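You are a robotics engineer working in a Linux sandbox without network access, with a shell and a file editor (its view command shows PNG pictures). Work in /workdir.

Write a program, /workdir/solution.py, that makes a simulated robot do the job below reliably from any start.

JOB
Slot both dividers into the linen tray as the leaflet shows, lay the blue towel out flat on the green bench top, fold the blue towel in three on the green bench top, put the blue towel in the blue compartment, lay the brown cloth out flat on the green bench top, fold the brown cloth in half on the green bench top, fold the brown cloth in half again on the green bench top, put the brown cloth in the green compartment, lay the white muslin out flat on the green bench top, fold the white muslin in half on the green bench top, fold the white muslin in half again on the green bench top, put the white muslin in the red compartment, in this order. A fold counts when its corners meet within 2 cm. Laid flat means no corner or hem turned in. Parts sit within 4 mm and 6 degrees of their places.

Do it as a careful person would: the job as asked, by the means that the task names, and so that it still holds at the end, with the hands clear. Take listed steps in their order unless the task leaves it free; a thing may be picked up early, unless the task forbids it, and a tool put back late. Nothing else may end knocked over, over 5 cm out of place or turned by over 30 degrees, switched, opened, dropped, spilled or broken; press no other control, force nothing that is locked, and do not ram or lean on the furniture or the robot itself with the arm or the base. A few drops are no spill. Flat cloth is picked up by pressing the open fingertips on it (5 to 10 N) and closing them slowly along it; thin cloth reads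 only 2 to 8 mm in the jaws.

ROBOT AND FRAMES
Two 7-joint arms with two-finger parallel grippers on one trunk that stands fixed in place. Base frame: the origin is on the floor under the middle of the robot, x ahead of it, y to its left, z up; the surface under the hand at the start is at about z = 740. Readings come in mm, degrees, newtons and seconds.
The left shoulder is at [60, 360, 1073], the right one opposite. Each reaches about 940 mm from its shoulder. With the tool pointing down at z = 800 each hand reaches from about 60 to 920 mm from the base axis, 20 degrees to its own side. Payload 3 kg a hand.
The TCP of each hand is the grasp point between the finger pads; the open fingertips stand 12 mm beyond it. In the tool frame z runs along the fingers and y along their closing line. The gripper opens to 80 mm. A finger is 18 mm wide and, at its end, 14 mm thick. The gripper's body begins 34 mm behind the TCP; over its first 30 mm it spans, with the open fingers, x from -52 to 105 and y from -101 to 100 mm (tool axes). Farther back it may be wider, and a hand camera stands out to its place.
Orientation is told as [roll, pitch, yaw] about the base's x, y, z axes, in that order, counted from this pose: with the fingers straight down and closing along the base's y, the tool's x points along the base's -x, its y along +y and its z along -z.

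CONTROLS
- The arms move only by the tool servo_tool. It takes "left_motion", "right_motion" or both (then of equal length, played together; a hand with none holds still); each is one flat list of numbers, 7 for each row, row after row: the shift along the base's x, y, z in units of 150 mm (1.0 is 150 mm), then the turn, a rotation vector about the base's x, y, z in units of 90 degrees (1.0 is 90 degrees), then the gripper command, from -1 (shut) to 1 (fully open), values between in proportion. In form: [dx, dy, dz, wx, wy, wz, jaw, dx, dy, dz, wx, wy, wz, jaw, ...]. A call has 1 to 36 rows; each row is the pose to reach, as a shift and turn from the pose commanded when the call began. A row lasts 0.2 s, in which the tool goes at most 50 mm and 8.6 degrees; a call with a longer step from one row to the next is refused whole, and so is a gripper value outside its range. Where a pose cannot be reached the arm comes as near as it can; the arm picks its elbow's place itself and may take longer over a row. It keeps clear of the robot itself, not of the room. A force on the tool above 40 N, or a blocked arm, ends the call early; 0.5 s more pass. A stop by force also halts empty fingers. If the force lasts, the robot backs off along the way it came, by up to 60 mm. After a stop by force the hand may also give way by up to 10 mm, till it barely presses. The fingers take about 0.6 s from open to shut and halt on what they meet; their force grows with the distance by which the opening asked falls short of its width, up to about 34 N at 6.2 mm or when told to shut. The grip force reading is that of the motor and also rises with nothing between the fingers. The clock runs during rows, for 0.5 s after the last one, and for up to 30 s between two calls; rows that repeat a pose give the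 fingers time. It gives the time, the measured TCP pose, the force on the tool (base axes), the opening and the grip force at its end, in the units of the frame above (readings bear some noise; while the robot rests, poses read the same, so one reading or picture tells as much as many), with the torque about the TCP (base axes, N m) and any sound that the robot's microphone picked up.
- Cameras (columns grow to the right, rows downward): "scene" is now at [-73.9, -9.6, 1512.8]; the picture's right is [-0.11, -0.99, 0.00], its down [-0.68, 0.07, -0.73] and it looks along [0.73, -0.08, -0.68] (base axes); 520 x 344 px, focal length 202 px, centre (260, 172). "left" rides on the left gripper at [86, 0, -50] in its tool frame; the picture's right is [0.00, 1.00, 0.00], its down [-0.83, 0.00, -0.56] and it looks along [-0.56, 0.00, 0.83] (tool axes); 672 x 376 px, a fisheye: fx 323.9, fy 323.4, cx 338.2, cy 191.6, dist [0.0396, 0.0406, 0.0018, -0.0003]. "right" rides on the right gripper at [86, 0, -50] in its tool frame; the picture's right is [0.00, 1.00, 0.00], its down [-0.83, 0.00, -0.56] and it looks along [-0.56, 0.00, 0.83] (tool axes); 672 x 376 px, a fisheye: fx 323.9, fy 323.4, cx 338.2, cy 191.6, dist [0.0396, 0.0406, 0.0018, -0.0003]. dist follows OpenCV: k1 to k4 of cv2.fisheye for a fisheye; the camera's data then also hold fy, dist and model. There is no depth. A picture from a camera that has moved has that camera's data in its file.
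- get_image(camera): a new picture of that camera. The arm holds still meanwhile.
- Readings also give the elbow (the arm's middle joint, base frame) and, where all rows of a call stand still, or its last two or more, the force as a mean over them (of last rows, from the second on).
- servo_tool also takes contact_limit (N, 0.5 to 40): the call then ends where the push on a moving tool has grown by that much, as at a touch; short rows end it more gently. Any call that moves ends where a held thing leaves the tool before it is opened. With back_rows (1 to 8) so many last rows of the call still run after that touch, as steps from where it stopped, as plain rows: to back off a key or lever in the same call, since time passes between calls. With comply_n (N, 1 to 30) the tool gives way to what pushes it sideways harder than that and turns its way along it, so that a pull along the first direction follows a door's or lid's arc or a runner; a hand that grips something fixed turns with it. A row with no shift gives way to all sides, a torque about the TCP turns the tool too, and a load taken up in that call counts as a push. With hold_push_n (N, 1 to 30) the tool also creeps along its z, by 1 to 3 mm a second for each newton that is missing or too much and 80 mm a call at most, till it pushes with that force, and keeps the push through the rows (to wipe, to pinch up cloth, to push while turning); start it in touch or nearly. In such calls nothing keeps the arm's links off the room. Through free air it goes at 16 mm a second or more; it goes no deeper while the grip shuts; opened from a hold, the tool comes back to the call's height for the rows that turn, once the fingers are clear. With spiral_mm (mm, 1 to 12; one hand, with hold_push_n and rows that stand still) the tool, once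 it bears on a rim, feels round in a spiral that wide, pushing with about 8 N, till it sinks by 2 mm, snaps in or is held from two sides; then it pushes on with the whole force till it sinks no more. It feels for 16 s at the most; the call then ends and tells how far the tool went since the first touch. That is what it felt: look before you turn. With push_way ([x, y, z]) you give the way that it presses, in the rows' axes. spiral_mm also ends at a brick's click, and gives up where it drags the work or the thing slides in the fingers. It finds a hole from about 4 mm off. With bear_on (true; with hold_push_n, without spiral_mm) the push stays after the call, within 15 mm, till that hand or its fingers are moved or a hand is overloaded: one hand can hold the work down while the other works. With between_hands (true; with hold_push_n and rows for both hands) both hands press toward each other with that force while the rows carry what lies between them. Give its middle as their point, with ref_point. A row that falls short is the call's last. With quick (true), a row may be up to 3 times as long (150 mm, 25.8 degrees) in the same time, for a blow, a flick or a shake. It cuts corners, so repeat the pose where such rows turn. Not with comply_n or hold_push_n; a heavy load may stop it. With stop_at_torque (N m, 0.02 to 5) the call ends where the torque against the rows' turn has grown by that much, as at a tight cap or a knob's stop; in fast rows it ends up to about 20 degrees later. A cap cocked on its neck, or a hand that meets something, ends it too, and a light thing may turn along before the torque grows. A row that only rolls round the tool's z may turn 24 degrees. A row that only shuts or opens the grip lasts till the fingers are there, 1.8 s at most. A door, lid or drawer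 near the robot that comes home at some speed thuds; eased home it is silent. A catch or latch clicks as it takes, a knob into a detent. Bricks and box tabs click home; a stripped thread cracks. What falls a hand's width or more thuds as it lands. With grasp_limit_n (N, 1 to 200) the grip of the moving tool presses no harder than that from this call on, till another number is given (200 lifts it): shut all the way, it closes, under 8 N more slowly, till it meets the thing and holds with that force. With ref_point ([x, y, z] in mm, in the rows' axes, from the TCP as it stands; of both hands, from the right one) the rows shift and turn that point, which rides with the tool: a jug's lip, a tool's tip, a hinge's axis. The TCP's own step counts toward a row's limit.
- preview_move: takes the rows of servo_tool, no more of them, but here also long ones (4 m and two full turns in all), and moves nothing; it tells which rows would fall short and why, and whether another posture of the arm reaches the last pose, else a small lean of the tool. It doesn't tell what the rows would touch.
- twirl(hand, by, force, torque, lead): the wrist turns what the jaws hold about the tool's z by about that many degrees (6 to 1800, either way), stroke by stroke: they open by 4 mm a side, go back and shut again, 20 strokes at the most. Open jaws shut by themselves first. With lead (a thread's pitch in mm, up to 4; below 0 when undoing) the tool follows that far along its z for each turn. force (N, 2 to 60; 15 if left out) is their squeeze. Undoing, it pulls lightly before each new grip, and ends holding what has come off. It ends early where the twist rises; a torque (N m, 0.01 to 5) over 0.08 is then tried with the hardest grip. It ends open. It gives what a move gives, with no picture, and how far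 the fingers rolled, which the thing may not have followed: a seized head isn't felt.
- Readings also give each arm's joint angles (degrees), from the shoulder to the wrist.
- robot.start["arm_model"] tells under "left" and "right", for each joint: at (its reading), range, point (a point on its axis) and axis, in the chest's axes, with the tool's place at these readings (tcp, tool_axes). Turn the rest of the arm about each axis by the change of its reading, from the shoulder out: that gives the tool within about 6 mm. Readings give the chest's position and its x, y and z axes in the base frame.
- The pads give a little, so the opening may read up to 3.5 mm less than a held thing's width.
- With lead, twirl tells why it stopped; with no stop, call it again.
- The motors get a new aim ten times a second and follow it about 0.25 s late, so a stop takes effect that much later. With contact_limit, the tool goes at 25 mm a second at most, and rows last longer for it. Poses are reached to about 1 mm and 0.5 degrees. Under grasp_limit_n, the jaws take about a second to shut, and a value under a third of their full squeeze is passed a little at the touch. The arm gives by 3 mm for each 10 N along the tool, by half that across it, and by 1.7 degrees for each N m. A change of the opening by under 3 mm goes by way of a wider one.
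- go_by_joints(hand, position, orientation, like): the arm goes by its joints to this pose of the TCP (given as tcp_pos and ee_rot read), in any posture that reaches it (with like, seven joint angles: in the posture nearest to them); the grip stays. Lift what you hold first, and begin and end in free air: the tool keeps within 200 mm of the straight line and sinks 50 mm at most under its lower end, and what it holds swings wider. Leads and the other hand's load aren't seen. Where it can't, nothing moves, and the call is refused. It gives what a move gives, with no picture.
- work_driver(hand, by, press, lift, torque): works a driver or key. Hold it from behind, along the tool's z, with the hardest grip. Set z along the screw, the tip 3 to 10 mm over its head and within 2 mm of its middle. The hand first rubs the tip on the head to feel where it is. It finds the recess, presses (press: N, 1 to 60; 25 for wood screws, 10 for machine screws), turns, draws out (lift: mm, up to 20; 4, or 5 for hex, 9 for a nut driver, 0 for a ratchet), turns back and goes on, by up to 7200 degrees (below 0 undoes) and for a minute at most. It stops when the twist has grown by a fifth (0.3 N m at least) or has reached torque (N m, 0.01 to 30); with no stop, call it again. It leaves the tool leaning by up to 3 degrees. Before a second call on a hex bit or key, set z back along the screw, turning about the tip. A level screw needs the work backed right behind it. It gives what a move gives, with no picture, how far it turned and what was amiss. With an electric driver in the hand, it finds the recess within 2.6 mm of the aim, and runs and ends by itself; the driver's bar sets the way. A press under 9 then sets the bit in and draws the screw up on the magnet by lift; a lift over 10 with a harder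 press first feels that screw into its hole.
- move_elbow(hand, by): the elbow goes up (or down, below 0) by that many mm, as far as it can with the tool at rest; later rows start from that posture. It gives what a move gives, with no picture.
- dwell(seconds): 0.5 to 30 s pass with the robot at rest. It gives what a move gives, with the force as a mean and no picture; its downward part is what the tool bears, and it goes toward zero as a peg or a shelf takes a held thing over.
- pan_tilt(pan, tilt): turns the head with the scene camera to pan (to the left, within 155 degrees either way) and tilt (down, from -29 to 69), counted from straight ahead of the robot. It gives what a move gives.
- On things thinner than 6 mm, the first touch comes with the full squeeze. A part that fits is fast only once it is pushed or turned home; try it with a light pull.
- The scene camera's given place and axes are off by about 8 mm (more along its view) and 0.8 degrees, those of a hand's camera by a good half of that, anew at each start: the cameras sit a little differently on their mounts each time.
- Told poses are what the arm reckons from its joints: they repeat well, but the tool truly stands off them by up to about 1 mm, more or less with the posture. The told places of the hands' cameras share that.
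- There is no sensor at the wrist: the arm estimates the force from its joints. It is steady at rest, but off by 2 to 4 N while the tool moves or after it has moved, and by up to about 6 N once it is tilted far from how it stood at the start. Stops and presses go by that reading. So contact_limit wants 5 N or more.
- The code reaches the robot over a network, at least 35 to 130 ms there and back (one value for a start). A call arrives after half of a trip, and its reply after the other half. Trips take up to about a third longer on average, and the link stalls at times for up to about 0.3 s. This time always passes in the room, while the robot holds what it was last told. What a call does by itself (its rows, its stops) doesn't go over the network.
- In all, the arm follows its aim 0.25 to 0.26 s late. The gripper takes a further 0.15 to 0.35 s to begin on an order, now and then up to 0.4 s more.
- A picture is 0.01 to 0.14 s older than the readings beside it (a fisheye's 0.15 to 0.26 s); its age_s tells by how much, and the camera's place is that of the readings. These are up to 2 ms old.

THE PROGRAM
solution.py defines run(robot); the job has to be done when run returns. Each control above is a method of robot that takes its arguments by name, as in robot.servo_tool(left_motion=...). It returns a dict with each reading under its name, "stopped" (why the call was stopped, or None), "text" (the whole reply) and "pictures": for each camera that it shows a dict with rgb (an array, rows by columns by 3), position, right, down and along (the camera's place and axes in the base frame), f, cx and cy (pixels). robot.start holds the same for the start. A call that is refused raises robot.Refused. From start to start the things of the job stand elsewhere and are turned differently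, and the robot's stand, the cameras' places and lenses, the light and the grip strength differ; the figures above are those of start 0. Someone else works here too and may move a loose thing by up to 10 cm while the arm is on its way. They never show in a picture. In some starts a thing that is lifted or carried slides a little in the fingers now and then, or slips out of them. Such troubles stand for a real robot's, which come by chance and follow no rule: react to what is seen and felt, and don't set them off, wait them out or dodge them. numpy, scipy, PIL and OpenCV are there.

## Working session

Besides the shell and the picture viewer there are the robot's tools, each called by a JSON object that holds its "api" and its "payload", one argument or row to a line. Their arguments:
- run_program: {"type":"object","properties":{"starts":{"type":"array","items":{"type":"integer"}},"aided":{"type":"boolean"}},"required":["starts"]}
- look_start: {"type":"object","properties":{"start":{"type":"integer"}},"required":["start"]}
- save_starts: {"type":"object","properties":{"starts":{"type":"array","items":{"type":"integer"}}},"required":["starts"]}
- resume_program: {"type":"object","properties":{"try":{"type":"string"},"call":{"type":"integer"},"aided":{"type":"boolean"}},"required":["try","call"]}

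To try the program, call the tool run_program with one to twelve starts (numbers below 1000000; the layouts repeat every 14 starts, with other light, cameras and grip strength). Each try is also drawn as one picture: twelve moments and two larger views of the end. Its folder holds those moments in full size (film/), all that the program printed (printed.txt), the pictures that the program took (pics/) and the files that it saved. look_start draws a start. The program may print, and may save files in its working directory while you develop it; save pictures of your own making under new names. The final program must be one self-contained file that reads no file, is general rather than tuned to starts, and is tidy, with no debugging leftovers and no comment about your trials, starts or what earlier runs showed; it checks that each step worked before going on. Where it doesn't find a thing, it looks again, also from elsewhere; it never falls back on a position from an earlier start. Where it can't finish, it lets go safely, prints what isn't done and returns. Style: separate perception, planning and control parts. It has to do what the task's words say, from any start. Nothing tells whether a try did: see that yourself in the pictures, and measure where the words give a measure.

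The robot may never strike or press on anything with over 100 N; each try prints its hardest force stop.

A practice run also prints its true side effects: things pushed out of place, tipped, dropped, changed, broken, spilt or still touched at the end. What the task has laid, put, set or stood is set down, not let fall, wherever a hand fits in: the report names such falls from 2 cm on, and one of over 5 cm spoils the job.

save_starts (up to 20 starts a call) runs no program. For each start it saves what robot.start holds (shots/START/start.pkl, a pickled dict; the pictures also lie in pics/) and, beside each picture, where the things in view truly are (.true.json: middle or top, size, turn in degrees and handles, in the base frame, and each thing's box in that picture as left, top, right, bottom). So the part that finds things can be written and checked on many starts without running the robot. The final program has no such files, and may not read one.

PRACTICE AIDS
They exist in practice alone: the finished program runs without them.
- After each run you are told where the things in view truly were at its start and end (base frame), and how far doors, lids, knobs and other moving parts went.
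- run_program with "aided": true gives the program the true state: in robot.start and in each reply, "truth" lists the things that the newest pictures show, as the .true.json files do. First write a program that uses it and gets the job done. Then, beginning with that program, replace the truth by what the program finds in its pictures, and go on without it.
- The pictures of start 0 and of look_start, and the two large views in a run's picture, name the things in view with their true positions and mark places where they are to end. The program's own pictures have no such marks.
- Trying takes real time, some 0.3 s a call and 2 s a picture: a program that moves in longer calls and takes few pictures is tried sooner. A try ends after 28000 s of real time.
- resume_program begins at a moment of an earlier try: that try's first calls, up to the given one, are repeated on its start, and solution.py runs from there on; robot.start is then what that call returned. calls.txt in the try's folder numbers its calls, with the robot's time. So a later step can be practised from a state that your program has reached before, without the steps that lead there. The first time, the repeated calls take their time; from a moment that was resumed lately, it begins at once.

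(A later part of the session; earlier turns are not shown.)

```bash
cd /workdir; ls dev runs sim; wc -l dev/p*.py
```

```text
dev:
base0.py
build.sh
ds.py
e_a.py
e_cal.py
e_dev.py
e_div.py
e_f.py
e_g.py
e_h.py
e_i.py
e_j.py
e_lib.py
e_sq.py
harness.py
lg.sh
mkcal.py
mkds.py
mont.py
off.py
p0_head.py
p1_geom.py
p2a_view.py
p2b_tray.py
p2c_cloth.py
p2d_panel.py
p3a_pose.py
p3b_cloth.py
p3c_fold.py
p4a_arms.py
p4b_handling.py
p5a_job.py
p5b_cloth.py
seq.py
t_cal.py
t_cal2.py
t_cal3.py
t_col.py
t_div.py
t_div2.py
t_seg.py
t_tip.py

runs:
002_start0
003_start0
003_start3
003_start6
004_start0
004_start3
004_start6
005_start0
005_start1
005_start2
005_start3
005_start4
005_start5
005_start6
005_start7
006_start2
006_start7
007_start1
007_start3
007_start5
007_start7
008_start0
008_start1
008_start12
008_start13
008_start3
008_start8
009_start0
009_start1
009_start12
009_start13
009_start5
009_start8
010_start1
010_start13
010_start3
010_start5
010_start8
011_start10
011_start2
011_start4
011_start9
012_start0
012_start1
012_start10
012_start11
012_start2
012_start3
012_start4
012_start5
012_start6
012_start7
012_start8
012_start9
013_start8
014_start7
015_start0
015_start1
015_start10
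015_start11
015_start2
015_start3
015_start4
015_start5
015_start6
015_start7
015_start8
015_start9
016_start6
017_start6
018_start6
019_start6
020_start6
021_start6
022_start6

sim:
fake.py
t0.py
t1.py
t2.py
t3.py
world.py
   67 dev/p0_head.py
   64 dev/p1_geom.py
  197 dev/p2a_view.py
  171 dev/p2b_tray.py
  132 dev/p2c_cloth.py
   82 dev/p2d_panel.py
  200 dev/p3a_pose.py
  184 dev/p3b_cloth.py
   93 dev/p3c_fold.py
  138 dev/p4a_arms.py
   73 dev/p4b_handling.py
  142 dev/p5a_job.py
  238 dev/p5b_cloth.py
 1781 total
```

```bash
cd /workdir/dev; cat p0_head.py p1_geom.py p2a_view.py
```

```text
"""Fit the dividers into the linen tray, then spread, fold and stow three cloths.

Lengths are in mm, angles in degrees, forces in N; places are in the robot's base frame.
The file has four parts: geometry, perception, planning and control. The job follows them.
"""
import itertools
from dataclasses import dataclass, replace

import cv2
import numpy as np
from scipy import ndimage
from scipy.optimize import least_squares
from scipy.spatial.transform import Rotation

# The robot
HANDS = ("left", "right")
SIDE = {"left": 1.0, "right": -1.0}
SHOULDER = {"left": np.array([60.0, 360.0, 1073.0]), "right": np.array([60.0, -360.0, 1073.0])}
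WRIST_REACH, WRIST_BEHIND_TCP, WRIST_ASIDE = 715.0, 207.0, 88.0
WRIST_TURN = (-203.0, 113.0)
FINGERTIP, FULLY_OPEN = 12.0, 80.0
GRIPPER_UNDERSIDE = [(x, y, -34.0) for x, half in ((-52, 60), (0, 101), (105, 60)) for y in (-half, half)]
HAND_BALLS = np.array([(0, -70, -62, 36), (0, 70, -62, 36), (0, 0, -70, 52), (75, -35, -60, 36),
                       (75, 35, -60, 36), (0, 0, -140, 58), (0, 0, -215, 62)], float)
CAMERA_IN_TOOL, CAMERA_SQUINT = np.array([86.0, 0.0, -50.0]), 34.0

# The bench, the tray and its dividers
BENCH_Z, BENCH_WIDTH, BENCH_RIM = 740.0, 1176.0, 12.0
BACK_LIMIT, EDGE_CLEARANCE, OVERHANG = 958.0, 4.0, 13.0
TRAY_HALF, TRAY_INNER_HALF = 186.0, 178.0
TRAY_FLOOR_Z, TRAY_RIM_Z = BENCH_Z + 6.0, BENCH_Z + 40.0
PATCH_NEAR, PATCH_FAR = 12.0, 171.0
COMPARTMENT_MIDDLE = 91.5
DIVIDER_THICKNESS, DIVIDER_HEIGHT = 10.0, 42.0


@dataclass(frozen=True)
class Divider:
    """A divider, its place in the tray's frame, and where along it the fingers may hold it."""
    name: str
    length: float
    place: tuple
    turn: float
    holds: tuple


DIVIDERS = (Divider("long divider", 354.0, (0.0, 0.0), 0.0, (28.0, -28.0)),
            Divider("short divider", 171.0, (0.0, COMPARTMENT_MIDDLE), 90.0, (0, 25, -25, 45, -45)))


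@dataclass(frozen=True)
class Cloth:
    """A cloth, its size, the layers that each fold makes, and its place in the tray's frame."""
    name: str
    colour: str
    size: tuple
    folds: tuple
    compartment: str
    place: tuple


CLOTHS = (Cloth("blue towel", "blue", (415.0, 297.0), (3,), "blue", (0.0, -COMPARTMENT_MIDDLE)),
          Cloth("brown cloth", "brown", (277.0, 277.0), (2, 2), "green",
                (COMPARTMENT_MIDDLE, COMPARTMENT_MIDDLE)),
          Cloth("white muslin", "white", (277.0, 277.0), (2, 2), "red",
                (-COMPARTMENT_MIDDLE, COMPARTMENT_MIDDLE)))
CLOTH_COLOURS = tuple(cloth.colour for cloth in CLOTHS)


# ----------------------------------------------------------------------------------------------
# Geometry
# ----------------------------------------------------------------------------------------------

UP = np.array([0.0, 0.0, 1.0])
FINGERS_DOWN = np.diag([-1.0, 1.0, -1.0])


def unit(v):
    v = np.asarray(v, float)
    return v / max(np.linalg.norm(v), 1e-9)


def heading(degrees):
    return np.array([np.cos(np.radians(degrees)), np.sin(np.radians(degrees))])


def bearing(v):
    return float(np.degrees(np.arctan2(v[1], v[0])))


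def left_of(v):
    return np.array([-v[1], v[0]])


def wrap(angle, period=360.0):
    return (angle + period / 2) % period - period / 2


def dist(a, b):
    return float(np.linalg.norm(np.asarray(a, float) - np.asarray(b, float)))


def at_height(xy, z):
    xy = np.asarray(xy, float)
    return np.concatenate([xy[..., :2], np.full(xy.shape[:-1] + (1,), z)], axis=-1)


def rotation(vector_degrees):
    return Rotation.from_rotvec(np.asarray(vector_degrees, float), degrees=True).as_matrix()


def fit_line(points):
    """The middle of the points, and their direction from the first toward the last."""
    middle = points.mean(axis=0)
    direction = np.linalg.svd(points - middle, full_matrices=False)[2][0]
    return middle, direction if direction @ (points[-1] - points[0]) >= 0 else -direction


@dataclass
class Frame:
    """A place and a turn in the plane of the bench."""
    origin: np.ndarray
    yaw: float

    def world(self, local):
        local, x = np.asarray(local, float), heading(self.yaw)
        return self.origin + local[..., :1] * x + local[..., 1:2] * left_of(x)

    def local(self, world):
        x = heading(self.yaw)
        return (np.asarray(world, float)[..., :2] - self.origin) @ np.array([x, left_of(x)]).T


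# ----------------------------------------------------------------------------------------------
# Perception
# ----------------------------------------------------------------------------------------------

# Colours as log(red/green), log(blue/green), counted from the green of the bench top.
TINT = {"bench": (0.0, 0.0), "wood": (0.40, -0.34), "red patch": (0.92, -0.05),
        "green patch": (-0.26, -0.28), "blue patch": (-0.21, 0.45),
        "blue": (-0.17, 0.41), "brown": (0.43, -0.33), "white": (0.17, 0.04)}


class Camera:
    """What has been learnt of a camera: the errors of its told pose, and its colour cast.

    `mount` holds a shift and a turn in the camera's axes, then the arm's tilt about x and y.
    """
    MOUNT_SPREAD = (4.0, 4.0, 4.0, 0.45, 0.45, 0.45, 0.3, 0.3)

    def __init__(self):
        self.mount = np.zeros(8)
        self.bench_chroma = np.zeros(2)

    def learn_cast(self, view):
        self.bench_chroma = np.zeros(2)
        rgb, shown = view.sample(Grid(550, 1000, -450, 450, 4.0).points(BENCH_Z))
        tints, commonest = view.tint(rgb[shown]), np.array([-0.19, -0.10])
        for radius in (0.2, 0.12, 0.08, 0.06):
            near = np.linalg.norm(tints - commonest, axis=1) < radius
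            if near.sum() > 50:
                commonest = np.median(tints[near], axis=0)
        self.bench_chroma = commonest


class View:
    """One picture, and the mapping between it and the room."""

    def __init__(self, picture, camera, opening=None):
        self.picture, self.camera = picture, camera
        self.told_axes = Rotation.from_matrix(
            np.array([picture[k] for k in ("right", "down", "along")], float).T).as_matrix()
        self.rgb = np.asarray(picture["rgb"], np.float32)
        self.free = self._outside_fingers(opening)

    @property
    def position(self):
        return self.picture["position"] + self.told_axes @ self.camera.mount[:3]

    def _pixels(self, in_camera):
        p = self.picture
        radius = np.maximum(np.hypot(in_camera[..., 0], in_camera[..., 1]), 1e-9)
        angle = np.minimum(np.arctan2(radius, in_camera[..., 2]), 1.5)
        if p.get("model") == "fisheye":
            bent = angle * np.polyval(list(p["dist"])[::-1] + [1.0], angle ** 2)
        else:
            bent = np.tan(angle)
        focal = np.array([p["f"], p.get("fy", p["f"])])
        return in_camera[..., :2] * (bent / radius)[..., None] * focal + [p["cx"], p["cy"]]

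    def project(self, points):
        mount = self.camera.mount
        axes = rotation([*mount[6:], 0.0]) @ self.told_axes @ rotation(mount[3:6])
        return self._pixels((points - self.position) @ axes) - 0.5

    def slid_to(self, points, z):
        """Where the lines of sight through these points cross a height."""
        rays = points - self.position
        return self.position + rays * (z - self.position[2]) / rays[..., 2:]

    def _outside_fingers(self, opening):
        free = np.ones(self.rgb.shape[:2], np.uint8)
        if opening is not None:
            camera_axes = np.array([[0, 1, 0], [-0.83, 0, -0.56], [-0.56, 0, 0.83]]).T
            for side in (-1, 1):
                box = [(x, side * (opening / 2 + y), z) for x in (-16, 16)
                       for y, z in ((-8, 16), (22, 16), (42, -36), (-8, -36))]
                outline = self._pixels((np.array(box) - CAMERA_IN_TOOL) @ camera_axes)
                cv2.fillConvexPoly(free, cv2.convexHull(outline.astype(np.int32)), 0)
        free[[0, -1], :] = free[:, [0, -1]] = 0
        return free

    def sample(self, points):
        """Colours at a 2-D array of points in the room, and which of them the picture shows."""
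        x, y = np.moveaxis(self.project(points).astype(np.float32), -1, 0)
        return (cv2.remap(self.rgb, x, y, cv2.INTER_LINEAR),
                cv2.remap(self.free, x, y, cv2.INTER_NEAREST) > 0)

    def tint(self, rgb):
        """Colour ratios, which are much the same in light and in shade."""
        log = np.log(rgb + 4.0)
        return log[..., ::2] - log[..., 1:2] - self.camera.bench_chroma

    def mismatch(self, rgb, name):
        """How far colours are from a named one. Overexposure makes it paler."""
        fullness = np.where(rgb.max(axis=-1, keepdims=True) > 248, 0.7, 1.0)
        return np.linalg.norm(self.tint(rgb) - fullness * TINT[name], axis=-1)

    def coloured(self, points, name, tolerance):
        rgb, shown = self.sample(points)
        return shown & (self.mismatch(cv2.blur(rgb, (3, 3)), name) < tolerance)


class Grid:
    """A level raster: rows run along x, columns along y."""

    def __init__(self, x0, x1, y0, y1, step):
        self.first, self.step = np.array([x0, y0], float), step
        self.xy = np.stack(np.meshgrid(np.arange(x0, x1, step), np.arange(y0, y1, step),
                                       indexing="ij"), axis=-1).astype(float)

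    @classmethod
    def around(cls, xy, half, step):
        return cls(xy[0] - half, xy[0] + half, xy[1] - half, xy[1] + half, step)

    def points(self, z):
        return at_height(self.xy, z)

    def at(self, raster, xy):
        cell = np.moveaxis((np.asarray(xy) - self.first) / self.step, -1, 0)
        return ndimage.map_coordinates(raster.astype(np.float32), cell, order=1)


def blobs(mask, least=1):
    """The connected parts of a mask, largest first."""
    count, labels, stats, _ = cv2.connectedComponentsWithStats(mask.astype(np.uint8))
    order = 1 + np.argsort(-stats[1:count, cv2.CC_STAT_AREA])
    return [labels == i for i in order if stats[i, cv2.CC_STAT_AREA] >= least]


def opened(mask, size):
    disc = cv2.getStructuringElement(cv2.MORPH_ELLIPSE, (size, size))
    return cv2.morphologyEx(mask.astype(np.uint8), cv2.MORPH_OPEN, disc) > 0


def find_edges(view, points, outward, inside, outside, search):
    """Look along `outward` from each point for the step between two colours.

    Gives which points have such a step, and the pixels of those steps.
    """
    pixel = np.median(np.linalg.norm(points - view.position, axis=1)) / view.picture["f"]
    offsets = np.arange(-search - 3 * pixel, search + 3 * pixel, pixel / 4)
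    lines = points[:, None] + offsets[:, None] * outward[:, None]
    rgb, shown = view.sample(lines)
    change = np.subtract(TINT[outside], TINT[inside])
    share = (view.tint(rgb) - TINT[inside]) @ change / (change @ change)
    slope = ndimage.gaussian_filter1d(np.clip(share, -0.2, 1.2), 4, axis=1, order=1)
    rows = np.arange(len(points))
    peak = 10 + np.argmax(slope[:, 10:-10], axis=1)
    before, after = rgb[rows, peak - 10], rgb[rows, peak + 10]
    found = (shown[rows, peak - 10] & shown[rows, peak + 10]
             & (view.mismatch(before, inside) < 0.22) & (view.mismatch(after, outside) < 0.35))
    across = rgb[rows[:, None], peak[:, None] + np.arange(-10, 11)] - before[:, None]
    step = after - before
    mixed = np.einsum("nkc,nc->nk", across, step) / (np.sum(step ** 2, axis=1)[:, None] + 1e-6)
    where = offsets[peak] + (0.5 - mixed).sum(axis=1) * pixel / 4
    found &= np.abs(where - offsets[peak]) < 1.5 * pixel
    return found, view.project(points + where[:, None] * outward)[found]


def along_edges(edges, spacing):
    """Points on (start, end) edges with their normals, which point to the edge's right."""
    points, normals = [], []
    for start, end in np.asarray(edges, float):
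        count = max(int(dist(start, end) / spacing), 2)
        points += list(start + np.linspace(0.06, 0.94, count)[:, None] * (end - start))
        normals += [-left_of(unit(end - start))] * count
    return np.array(points), np.array(normals)


def box_edges(x0, x1, y0, y1):
    corners = [(x0, y0), (x1, y0), (x1, y1), (x0, y1)]
    return list(zip(corners, corners[1:] + corners[:1]))


class EdgeMatch:
    """Points of a model's edges, paired with the edges that one view shows."""

    def __init__(self, view, frame, z, local, normals, inside, outside, search):
        self.view, self.z, self.local, self.pixels, self.normals = view, z, local[:0], None, None
        if len(local) == 0:
            return
        points = at_height(frame.world(local), z)
        outward = at_height(frame.world(normals) - frame.origin, 0.0)
        found, self.pixels = find_edges(view, points, outward, inside, outside, search)
        tangent = view.project(points + np.cross(UP, outward)) - view.project(points)
        tangent = tangent[found] / np.linalg.norm(tangent[found], axis=1, keepdims=True)
        self.local, self.normals = local[found], tangent[:, ::-1] * [1, -1]

    def errors(self, frame):
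        if len(self.local) == 0:
            return np.zeros(0)
        pixels = self.view.project(at_height(frame.world(self.local), self.z))
        return np.sum((pixels - self.pixels) * self.normals, axis=1)


def robust_fit(errors, start, scale):
    return least_squares(errors, start, loss="cauchy", f_scale=scale, max_nfev=25).x
```

```bash
cd /workdir/dev; cat p2b_tray.py p2c_cloth.py p2d_panel.py
```

```text
# The tray's frame: x runs from the red compartment to the green one, the blue one lies at -y.
PATCHES = {"red patch": (-PATCH_FAR, -PATCH_NEAR, PATCH_NEAR, PATCH_FAR),
           "green patch": (PATCH_NEAR, PATCH_FAR, PATCH_NEAR, PATCH_FAR),
           "blue patch": (-PATCH_FAR, PATCH_FAR, -PATCH_FAR, -PATCH_NEAR)}


def spot_tray(view):
    """The tray's rough frame from two neighbouring floor patches, or None."""
    grid = Grid(400, 1200, -1000, 700, 4.0)
    points = grid.points(TRAY_FLOOR_Z)
    middles = {}
    for name, (x0, x1, y0, y1) in PATCHES.items():
        least = 0.4 * (x1 - x0) * (y1 - y0) / grid.step ** 2
        parts = blobs(opened(view.coloured(points, name, 0.2), 3), least)
        middles[name] = [grid.xy[part].mean(axis=0) for part in parts]
    for other, direction in (("green patch", 0.0), ("blue patch", -63.4)):
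        apart = COMPARTMENT_MIDDLE * (2.0 if other == "green patch" else np.sqrt(5.0))
        for red, middle in itertools.product(middles["red patch"], middles[other]):
            if abs(dist(red, middle) - apart) < 30:
                turned = Frame(red, bearing(middle - red) - direction)
                return Frame(turned.world([COMPARTMENT_MIDDLE, -COMPARTMENT_MIDDLE]), turned.yaw)
    return None


def match_tray(view, tray, search):
    eye = tray.local(view.position)
    wall_share = (TRAY_RIM_Z - TRAY_FLOOR_Z) / (view.position[2] - TRAY_FLOOR_Z)
    matches = []
    for name, box in PATCHES.items():
        local, normals = along_edges(box_edges(*box), 9.0)
        beyond = local + 2.0 * normals
        clear = np.abs(beyond + wall_share * (eye - beyond)).max(axis=1) < TRAY_INNER_HALF
        matches.append(EdgeMatch(view, tray, TRAY_FLOOR_Z, local[clear], normals[clear],
                                 name, "wood", search))
    return matches


def spot_bench(view):
    """The frame at the near left corner of the green top, x pointing away; or None."""
    grid = Grid(350, 950, -500, 900, 3.0)
    parts = blobs(opened(view.coloured(grid.points(BENCH_Z), "bench", 0.085), 3), 4000)
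    if not parts:
        return None
    green = grid.xy[parts[0]]

    def corner(yaw):
        turned = Frame(np.zeros(2), yaw)
        local = turned.local(green)
        near, left = np.percentile(local[:, 0], 0.2), np.percentile(local[:, 1], 99.9)
        return np.sum(local[:, 0] < near + 15), Frame(turned.world([near, left]), yaw)

    return max(map(corner, np.arange(-20, 20.1, 0.5)), key=lambda c: c[0])[1]


def match_bench(view, bench, search):
    local, normals = along_edges([((0, 0), (0, -1100)), ((550, 0), (0, 0))], 12.0)
    near = np.linalg.norm(bench.world(local) - view.position[:2], axis=1) < 550
    return [EdgeMatch(view, bench, BENCH_Z, local[near], normals[near], "bench", "wood", search)]


def calibrate(views, cameras, tray, bench):
    """Fit the cameras' mounts, the tray and the bench to the edges in many views.

    The mounts are written into `cameras`. Also gives the median error in pixels.
    """
    mount_spread = np.tile(Camera.MOUNT_SPREAD, len(cameras))

    def unpack(p):
        for camera, mount in zip(cameras, np.split(p[6:], len(cameras))):
            camera.mount = mount
        return Frame(p[0:2], p[2]), Frame(p[3:5], p[5])

    def errors(p):
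        tray, bench = unpack(p)
        return np.concatenate([m.errors(tray) for m in on_tray]
                              + [m.errors(bench) for m in on_bench] + [0.3 * p[6:] / mount_spread])

    p = np.concatenate([tray.origin, [tray.yaw], bench.origin, [bench.yaw]]
                       + [camera.mount for camera in cameras])
    for search in (20.0, 8.0, 3.0):
        tray, bench = unpack(p)
        on_tray = [m for view in views for m in match_tray(view, tray, search)]
        on_bench = [m for view in views for m in match_bench(view, bench, search)]
        p = robust_fit(errors, p, search / 8)
    return (*unpack(p), float(np.median(np.abs(errors(p)))))


def fit_frame(frame, match, least):
    """Refine a frame by the edges that `match(frame, search)` finds; None if too few agree."""
    for search in (14.0, 14.0, 6.0, 2.5):
        matches, start = match(frame, search), np.append(frame.origin, frame.yaw)

        def errors(p):
            return np.concatenate([m.errors(Frame(p[:2], p[2])) for m in matches]
                                  + [0.2 * (p - start)])

        p = robust_fit(errors, start, search / 6)
        frame = Frame(p[:2], p[2])
    return frame if np.sum(np.abs(errors(p)) < 1.2) >= least else None


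def find_tray(view):
    rough = spot_tray(view)
    return rough and fit_frame(rough, lambda frame, search: match_tray(view, frame, search), 60)


def spot_divider(views, divider, tray, bench):
    """The rough frame of a divider that stands on the bench, x along it; or None."""
    grid = Grid(500, 1100, -900, 600, 3.0)
    points = grid.points(BENCH_Z + DIVIDER_HEIGHT / 2)
    on_bench = bench.local(grid.xy)
    wood = (on_bench[..., 0] > 4) & (on_bench[..., 1] < -4) & (on_bench[..., 1] > 4 - BENCH_WIDTH)
    seen = np.zeros_like(wood)
    for view in views:
        shown = view.sample(points)[1]
        for z in (BENCH_Z, TRAY_RIM_Z):
            shown &= np.abs(tray.local(view.slid_to(points, z))).max(axis=-1) > TRAY_HALF + 4
        wood &= view.coloured(points, "wood", 0.25) | ~shown
        seen |= shown
    wood &= seen
    half, best = divider.length / 2, (0.6, None)
    offsets = Grid.around((0, 0), 3 * (half // 3 + 14) + 1.5, 3.0).xy + 1.5
    for yaw in np.arange(-90, 90, 2.0):
        along, across = np.abs(np.moveaxis(Frame(np.zeros(2), yaw).local(offsets), -1, 0))
        core = (along < half) & (across < 3.5)
        flanks = (along < half) & (np.abs(across - 27) < 4)
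        ends = (np.abs(along - half - 26) < 10) & (across < 5)
        kernel = core / core.sum() - flanks / flanks.sum() - ends / ends.sum()
        score = cv2.filter2D(wood.astype(np.float32), -1, kernel, borderType=cv2.BORDER_CONSTANT)
        if score.max() > best[0]:
            best = score.max(), Frame(grid.xy[score > score.max() - 0.005].mean(axis=0), yaw)
    return best[1]


def match_divider(view, divider, frame, search):
    """Match the outline of a standing divider: of each face the lower edge if it is in sight."""
    half, thin = divider.length / 2, DIVIDER_THICKNESS / 2
    eye, matches = frame.local(view.position), []
    for edge in box_edges(-half, half, -thin, thin):
        is_end = dist(*edge) <= DIVIDER_THICKNESS
        local, normals = along_edges([edge], 1.0 if is_end else 6.0)
        keep = np.abs(local[:, 1]) < 3 if is_end else np.abs(local[:, 0]) > 16
        z = BENCH_Z if (eye - local[0]) @ normals[0] > 0 else BENCH_Z + DIVIDER_HEIGHT
        matches.append(EdgeMatch(view, frame, z, local[keep], normals[keep], "wood", "bench", search))
    return matches


def find_divider(view, divider, tray, bench):
    """The exact frame of a standing divider, from a view from above it; or None."""
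    rough = spot_divider([view], divider, tray, bench)
    frame = rough and fit_frame(rough, lambda f, search: match_divider(view, divider, f, search),
                                divider.length / 8)
    if frame and any(len(end.local) >= 3 for end in match_divider(view, divider, frame, 2.5)[1::2]):
        return frame
    return None


def sits_in_slots(view, divider, tray):
    """Whether the divider's top edge stands where it should, seen from the red compartment's side."""
    frame = Frame(tray.world(divider.place), tray.yaw + divider.turn)
    beyond = "green patch" if divider.turn else "blue patch"
    for side in (-1, 1):
        local = np.stack([side * np.linspace(0.15, 0.33, 10) * divider.length,
                          np.full(10, -DIVIDER_THICKNESS / 2)], axis=1)
        match = EdgeMatch(view, frame, TRAY_FLOOR_Z + DIVIDER_HEIGHT, local,
                          np.tile([0.0, -1.0], (10, 1)), "wood", beyond, 7.0)
        if len(match.local) < 6:
            return False
    return True


@dataclass(eq=False)
class Tip:
    """A place where a cloth's outline juts out. It may be a corner, or the end of a fold."""
    xy: np.ndarray
    index: int
    inward: np.ndarray
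    edges: dict
    angle: float
    bluntness: float
    runs: tuple
    mottle: float
    parallax: float

    @property
    def chance(self):
        """How likely this is an own corner: those are square or keen, crisp, even and low."""
        odds = (np.interp(self.angle, (42, 60, 88, 110, 150), (2.7, 0.7, 1.7, 0.9, -2.0))
                - 0.2 * min(self.bluntness, 6) - 0.8 * np.log(12 * self.mottle + 0.25)
                - 0.5 * np.log1p(self.parallax))
        return 1 / (1 + np.exp(-odds))


def colour_share(view, points, colour):
    """How fully each point shows the cloth's colour rather than the bench's or another cloth's."""
    rgb, shown = view.sample(points)
    rgb = cv2.GaussianBlur(rgb, (0, 0), 0.7)
    tints, own = view.tint(rgb), np.array(TINT[colour])
    share = np.clip(tints @ own / (own @ own), 0.0, 1.0)
    rivals = np.min([np.linalg.norm(tints - TINT[other], axis=-1) * (1.6 if other == "white" else 1.0)
                     for other in CLOTH_COLOURS if other != colour], axis=0)
    mine = np.linalg.norm(tints - share[..., None] * own, axis=-1)
    share[rivals < mine * (1.6 if colour == "white" else 1.0)] = 0.0
    return share, shown, rgb.sum(axis=-1)


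class Outline:
    """What a cloth covers of a level surface, as far as all views agree on it."""
    STEP = 2.0

    def __init__(self, grid, mask, shares, brightness):
        self.grid, self.mask, self.shares, self.brightness = grid, mask, shares, brightness
        self.area = mask.sum() * grid.step ** 2
        self.middle = grid.xy[mask].mean(axis=0)
        self.depth = ndimage.distance_transform_edt(mask) * grid.step
        self.rim = self._trace_rim()

    @classmethod
    def find(cls, views, colour, grid, allowed, z=BENCH_Z + 1):
        shares, shown, brightness = zip(*(colour_share(v, grid.points(z), colour) for v in views))
        shares = [np.where(seen, share, 1.0) for share, seen in zip(shares, shown)]
        covered = (np.min(shares, axis=0) > 0.45) & np.any(shown, axis=0) & allowed
        cores = blobs(opened(covered, 7), 3000 / grid.step ** 2)
        if not cores:
            return None
        mask = ndimage.binary_dilation(cores[0], iterations=8, mask=opened(covered, 2) | cores[0])
        mask = ndimage.binary_fill_holes(mask)
        middle = at_height(grid.xy[mask].mean(axis=0), z)
        nearest = np.argmin([dist(view.position, middle) for view in views])
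        return cls(grid, mask, shares, brightness[nearest])

    def _trace_rim(self):
        """Evenly spaced points round the cloth, anticlockwise."""
        fine = cv2.resize(self.mask.astype(np.float32), None, fx=3, fy=3, interpolation=cv2.INTER_LINEAR)
        contours = cv2.findContours((fine > 0.4).astype(np.uint8), cv2.RETR_EXTERNAL,
                                    cv2.CHAIN_APPROX_NONE)[0]
        cells = max(contours, key=len)[:, 0, ::-1].astype(float)
        points = self.grid.first + ndimage.gaussian_filter1d(cells - 1, 2.5, axis=0,
                                                             mode="wrap") * self.grid.step / 3
        closed = np.vstack([points, points[:1]])
        along = np.append(0.0, np.cumsum(np.linalg.norm(np.diff(closed, axis=0), axis=1)))
        steps = np.arange(0.0, along[-1] - self.STEP / 2, self.STEP)
        return np.stack([np.interp(steps, along, closed[:, k]) for k in (0, 1)], axis=1)

    def stretch(self, index, first, last):
        """The rim's points from `first` to `last` mm on from a point of it."""
        way = 1 if last >= first else -1
        offsets = np.arange(round(first / self.STEP), round(last / self.STEP) + way, way)
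        return self.rim[(index + offsets) % len(self.rim)]

    def straight_run(self, index, way, tolerance=2.5):
        """How far the rim runs straight on from a point."""
        length = 16.0
        while length < 420:
            points = self.stretch(index, 6 * way, (length + 6) * way)
            if np.abs((points - points[0]) @ left_of(unit(points[-1] - points[0]))).max() > tolerance:
                break
            length += 6
        return length

    def tips(self):
        ahead, behind = (np.roll(self.rim, k, axis=0) - self.rim for k in (-9, 9))
        turn = 180 - np.degrees(np.arctan2(ahead[:, 0] * behind[:, 1] - ahead[:, 1] * behind[:, 0],
                                           np.sum(ahead * behind, axis=1))) % 360
        peaks = (turn == ndimage.maximum_filter1d(turn, 19, mode="wrap")) & (turn > 28)
        return [self._tip(index) for index in np.flatnonzero(peaks)]

    def _tip(self, index):
        (a, u), (b, v) = (fit_line(self.stretch(index, 6 * way, 30 * way)) for way in (1, -1))
        inward = unit(left_of(u) - left_of(v)) if u @ v < 0 else unit(u + v)
        xy = self.rim[index]
        bluntness = (abs((xy - a) @ left_of(u)) + abs((xy - b) @ left_of(v))) / 2
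        near = np.linalg.norm(self.grid.xy - xy, axis=-1) < 45
        inside = self.brightness[near & (self.depth > 4.5)]
        mottle = inside.std() / inside.mean() if len(inside) > 5 else 1.0
        disputed = near & (np.ptp(self.shares, axis=0) > 0.5)
        return Tip(xy, index, inward, {1: u, -1: v}, float(np.degrees(np.arccos(np.clip(u @ v, -1, 1)))), bluntness,
                   (self.straight_run(index, 1), self.straight_run(index, -1)), mottle,
                   disputed.sum() * self.grid.step ** 2 / 90)

    def foothold(self, way):
        """A spot well inside the cloth: near its edge toward `way`, or its middle if that is zero."""
        spots = self.grid.xy[self.depth >= min(30.0 if any(way) else 55.0, self.depth.max() - 2)] - self.middle
        merit = spots @ way - 0.8 * np.abs(spots @ left_of(way)) - 0.1 * np.linalg.norm(spots, axis=1)
        return self.middle + spots[np.argmax(merit)]

    def box(self):
        """The smallest rectangle round the cloth: its frame, x along the longer side, and its size."""
        middle, size, turn = cv2.minAreaRect(self.rim.astype(np.float32))
        turn += 90.0 if size[1] > size[0] else 0.0
        return Frame(np.array(middle), wrap(turn, 180.0)), np.array(sorted(size, reverse=True))


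def find_cloth(views, colour, tray, bench):
    """The outline of a cloth that lies on the bench, or None."""
    grid = Grid(500, 1000, -500, 560, 2.0)
    on_bench = bench.local(grid.xy)
    allowed = ((on_bench[..., 0] > 2) & (on_bench[..., 1] < -2)
               & (np.abs(tray.local(grid.xy)).max(axis=-1) > TRAY_HALF + 4)
               & ((grid.xy[..., 0] < BACK_LIMIT + 12) | (on_bench[..., 1] > -300)))
    return Outline.find(views, colour, grid, allowed)


def crossing(first, second):
    """Where two lines meet, each given by a point and a direction."""
    (a, u), (b, v) = first, second
    return a + u * ((b - a) @ left_of(v)) / (u @ left_of(v))


@dataclass(frozen=True, eq=False)
class Panel:
    """The four-sided figure that a cloth's outline comes nearest to.

    The corners run anticlockwise from the front hem's left end. `gaps` tells how far the outline
    stays from each of them, `waviness` how far it strays from the sides between them.
    """
    corners: np.ndarray
    gaps: np.ndarray
    waviness: float

    @classmethod
    def fit(cls, outline):
        frame, size = outline.box()
        corners = frame.world(np.array([(-1, 1), (-1, -1), (1, -1), (1, 1)]) * size / 2)
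        for _ in range(2):
            sides = list(zip(corners, np.roll(corners, -1, axis=0)))
            off = np.array([np.abs((outline.rim - a) @ left_of(unit(b - a))) for a, b in sides])
            lines, strays = [], []
            for k, (a, b) in enumerate(sides):
                along = (outline.rim - a) @ unit(b - a)
                points = outline.rim[(off.argmin(axis=0) == k) & (along > 16) & (along < dist(a, b) - 16)]
                points = points if len(points) > 10 else np.array([a, b])
                fitted = cv2.fitLine(points.astype(np.float32), cv2.DIST_L1, 0, 0.01, 0.001).ravel()
                usable = abs(fitted[:2] @ unit(b - a)) > 0.9
                lines.append((fitted[2:], fitted[:2]) if usable else (a, unit(b - a)))
                strays.append(np.abs((points - lines[-1][0]) @ left_of(lines[-1][1])).max())
            corners = np.array([crossing(lines[k - 1], lines[k]) for k in range(4)], float)
        gaps = np.linalg.norm(outline.rim - corners[:, None], axis=2).min(axis=1)
        return cls(corners, gaps, max(strays)).facing(0.0)

    @property
    def middle(self):
        return self.corners.mean(axis=0)

    @property
    def yaw(self):
        """The bearing from the front hem into the cloth."""
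        return bearing(left_of(self.corners[1] - self.corners[0]))

    @property
    def sides(self):
        return np.linalg.norm(np.roll(self.corners, -1, axis=0) - self.corners, axis=1)

    @property
    def size(self):
        """The depth from the front hem, and the width along it."""
        return np.array([self.sides[1::2].mean(), self.sides[::2].mean()])

    @property
    def frame(self):
        return Frame(self.middle, self.yaw)

    def rolled(self, by):
        return replace(self, corners=np.roll(self.corners, by, axis=0), gaps=np.roll(self.gaps, by))

    def facing(self, yaw):
        """The same panel, with that hem as its front which brings its yaw nearest to this one."""
        return min(map(self.rolled, range(4)), key=lambda panel: abs(wrap(panel.yaw - yaw)))

    def lengthwise(self, yaw):
        """Like facing, but with a short hem as the front."""
        ends = [panel for panel in map(self.rolled, range(4)) if panel.size[0] >= panel.size[1]]
        return min(ends, key=lambda panel: abs(wrap(panel.yaw - yaw)))

    def moved(self, shift, turn):
        corners = Frame(self.middle + shift, self.yaw + turn).world(self.frame.local(self.corners))
        return replace(self, corners=corners)

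    def matched_at_back(self, seen):
        """This panel, moved so that its back corners lie on those of one whose front is hidden."""
        hems = [panel.corners[3] - panel.corners[2] for panel in (self, seen)]
        turned = self.moved(np.zeros(2), wrap(bearing(hems[1]) - bearing(hems[0])))
        return turned.moved(seen.corners[2:].mean(axis=0) - turned.corners[2:].mean(axis=0), 0.0)
```

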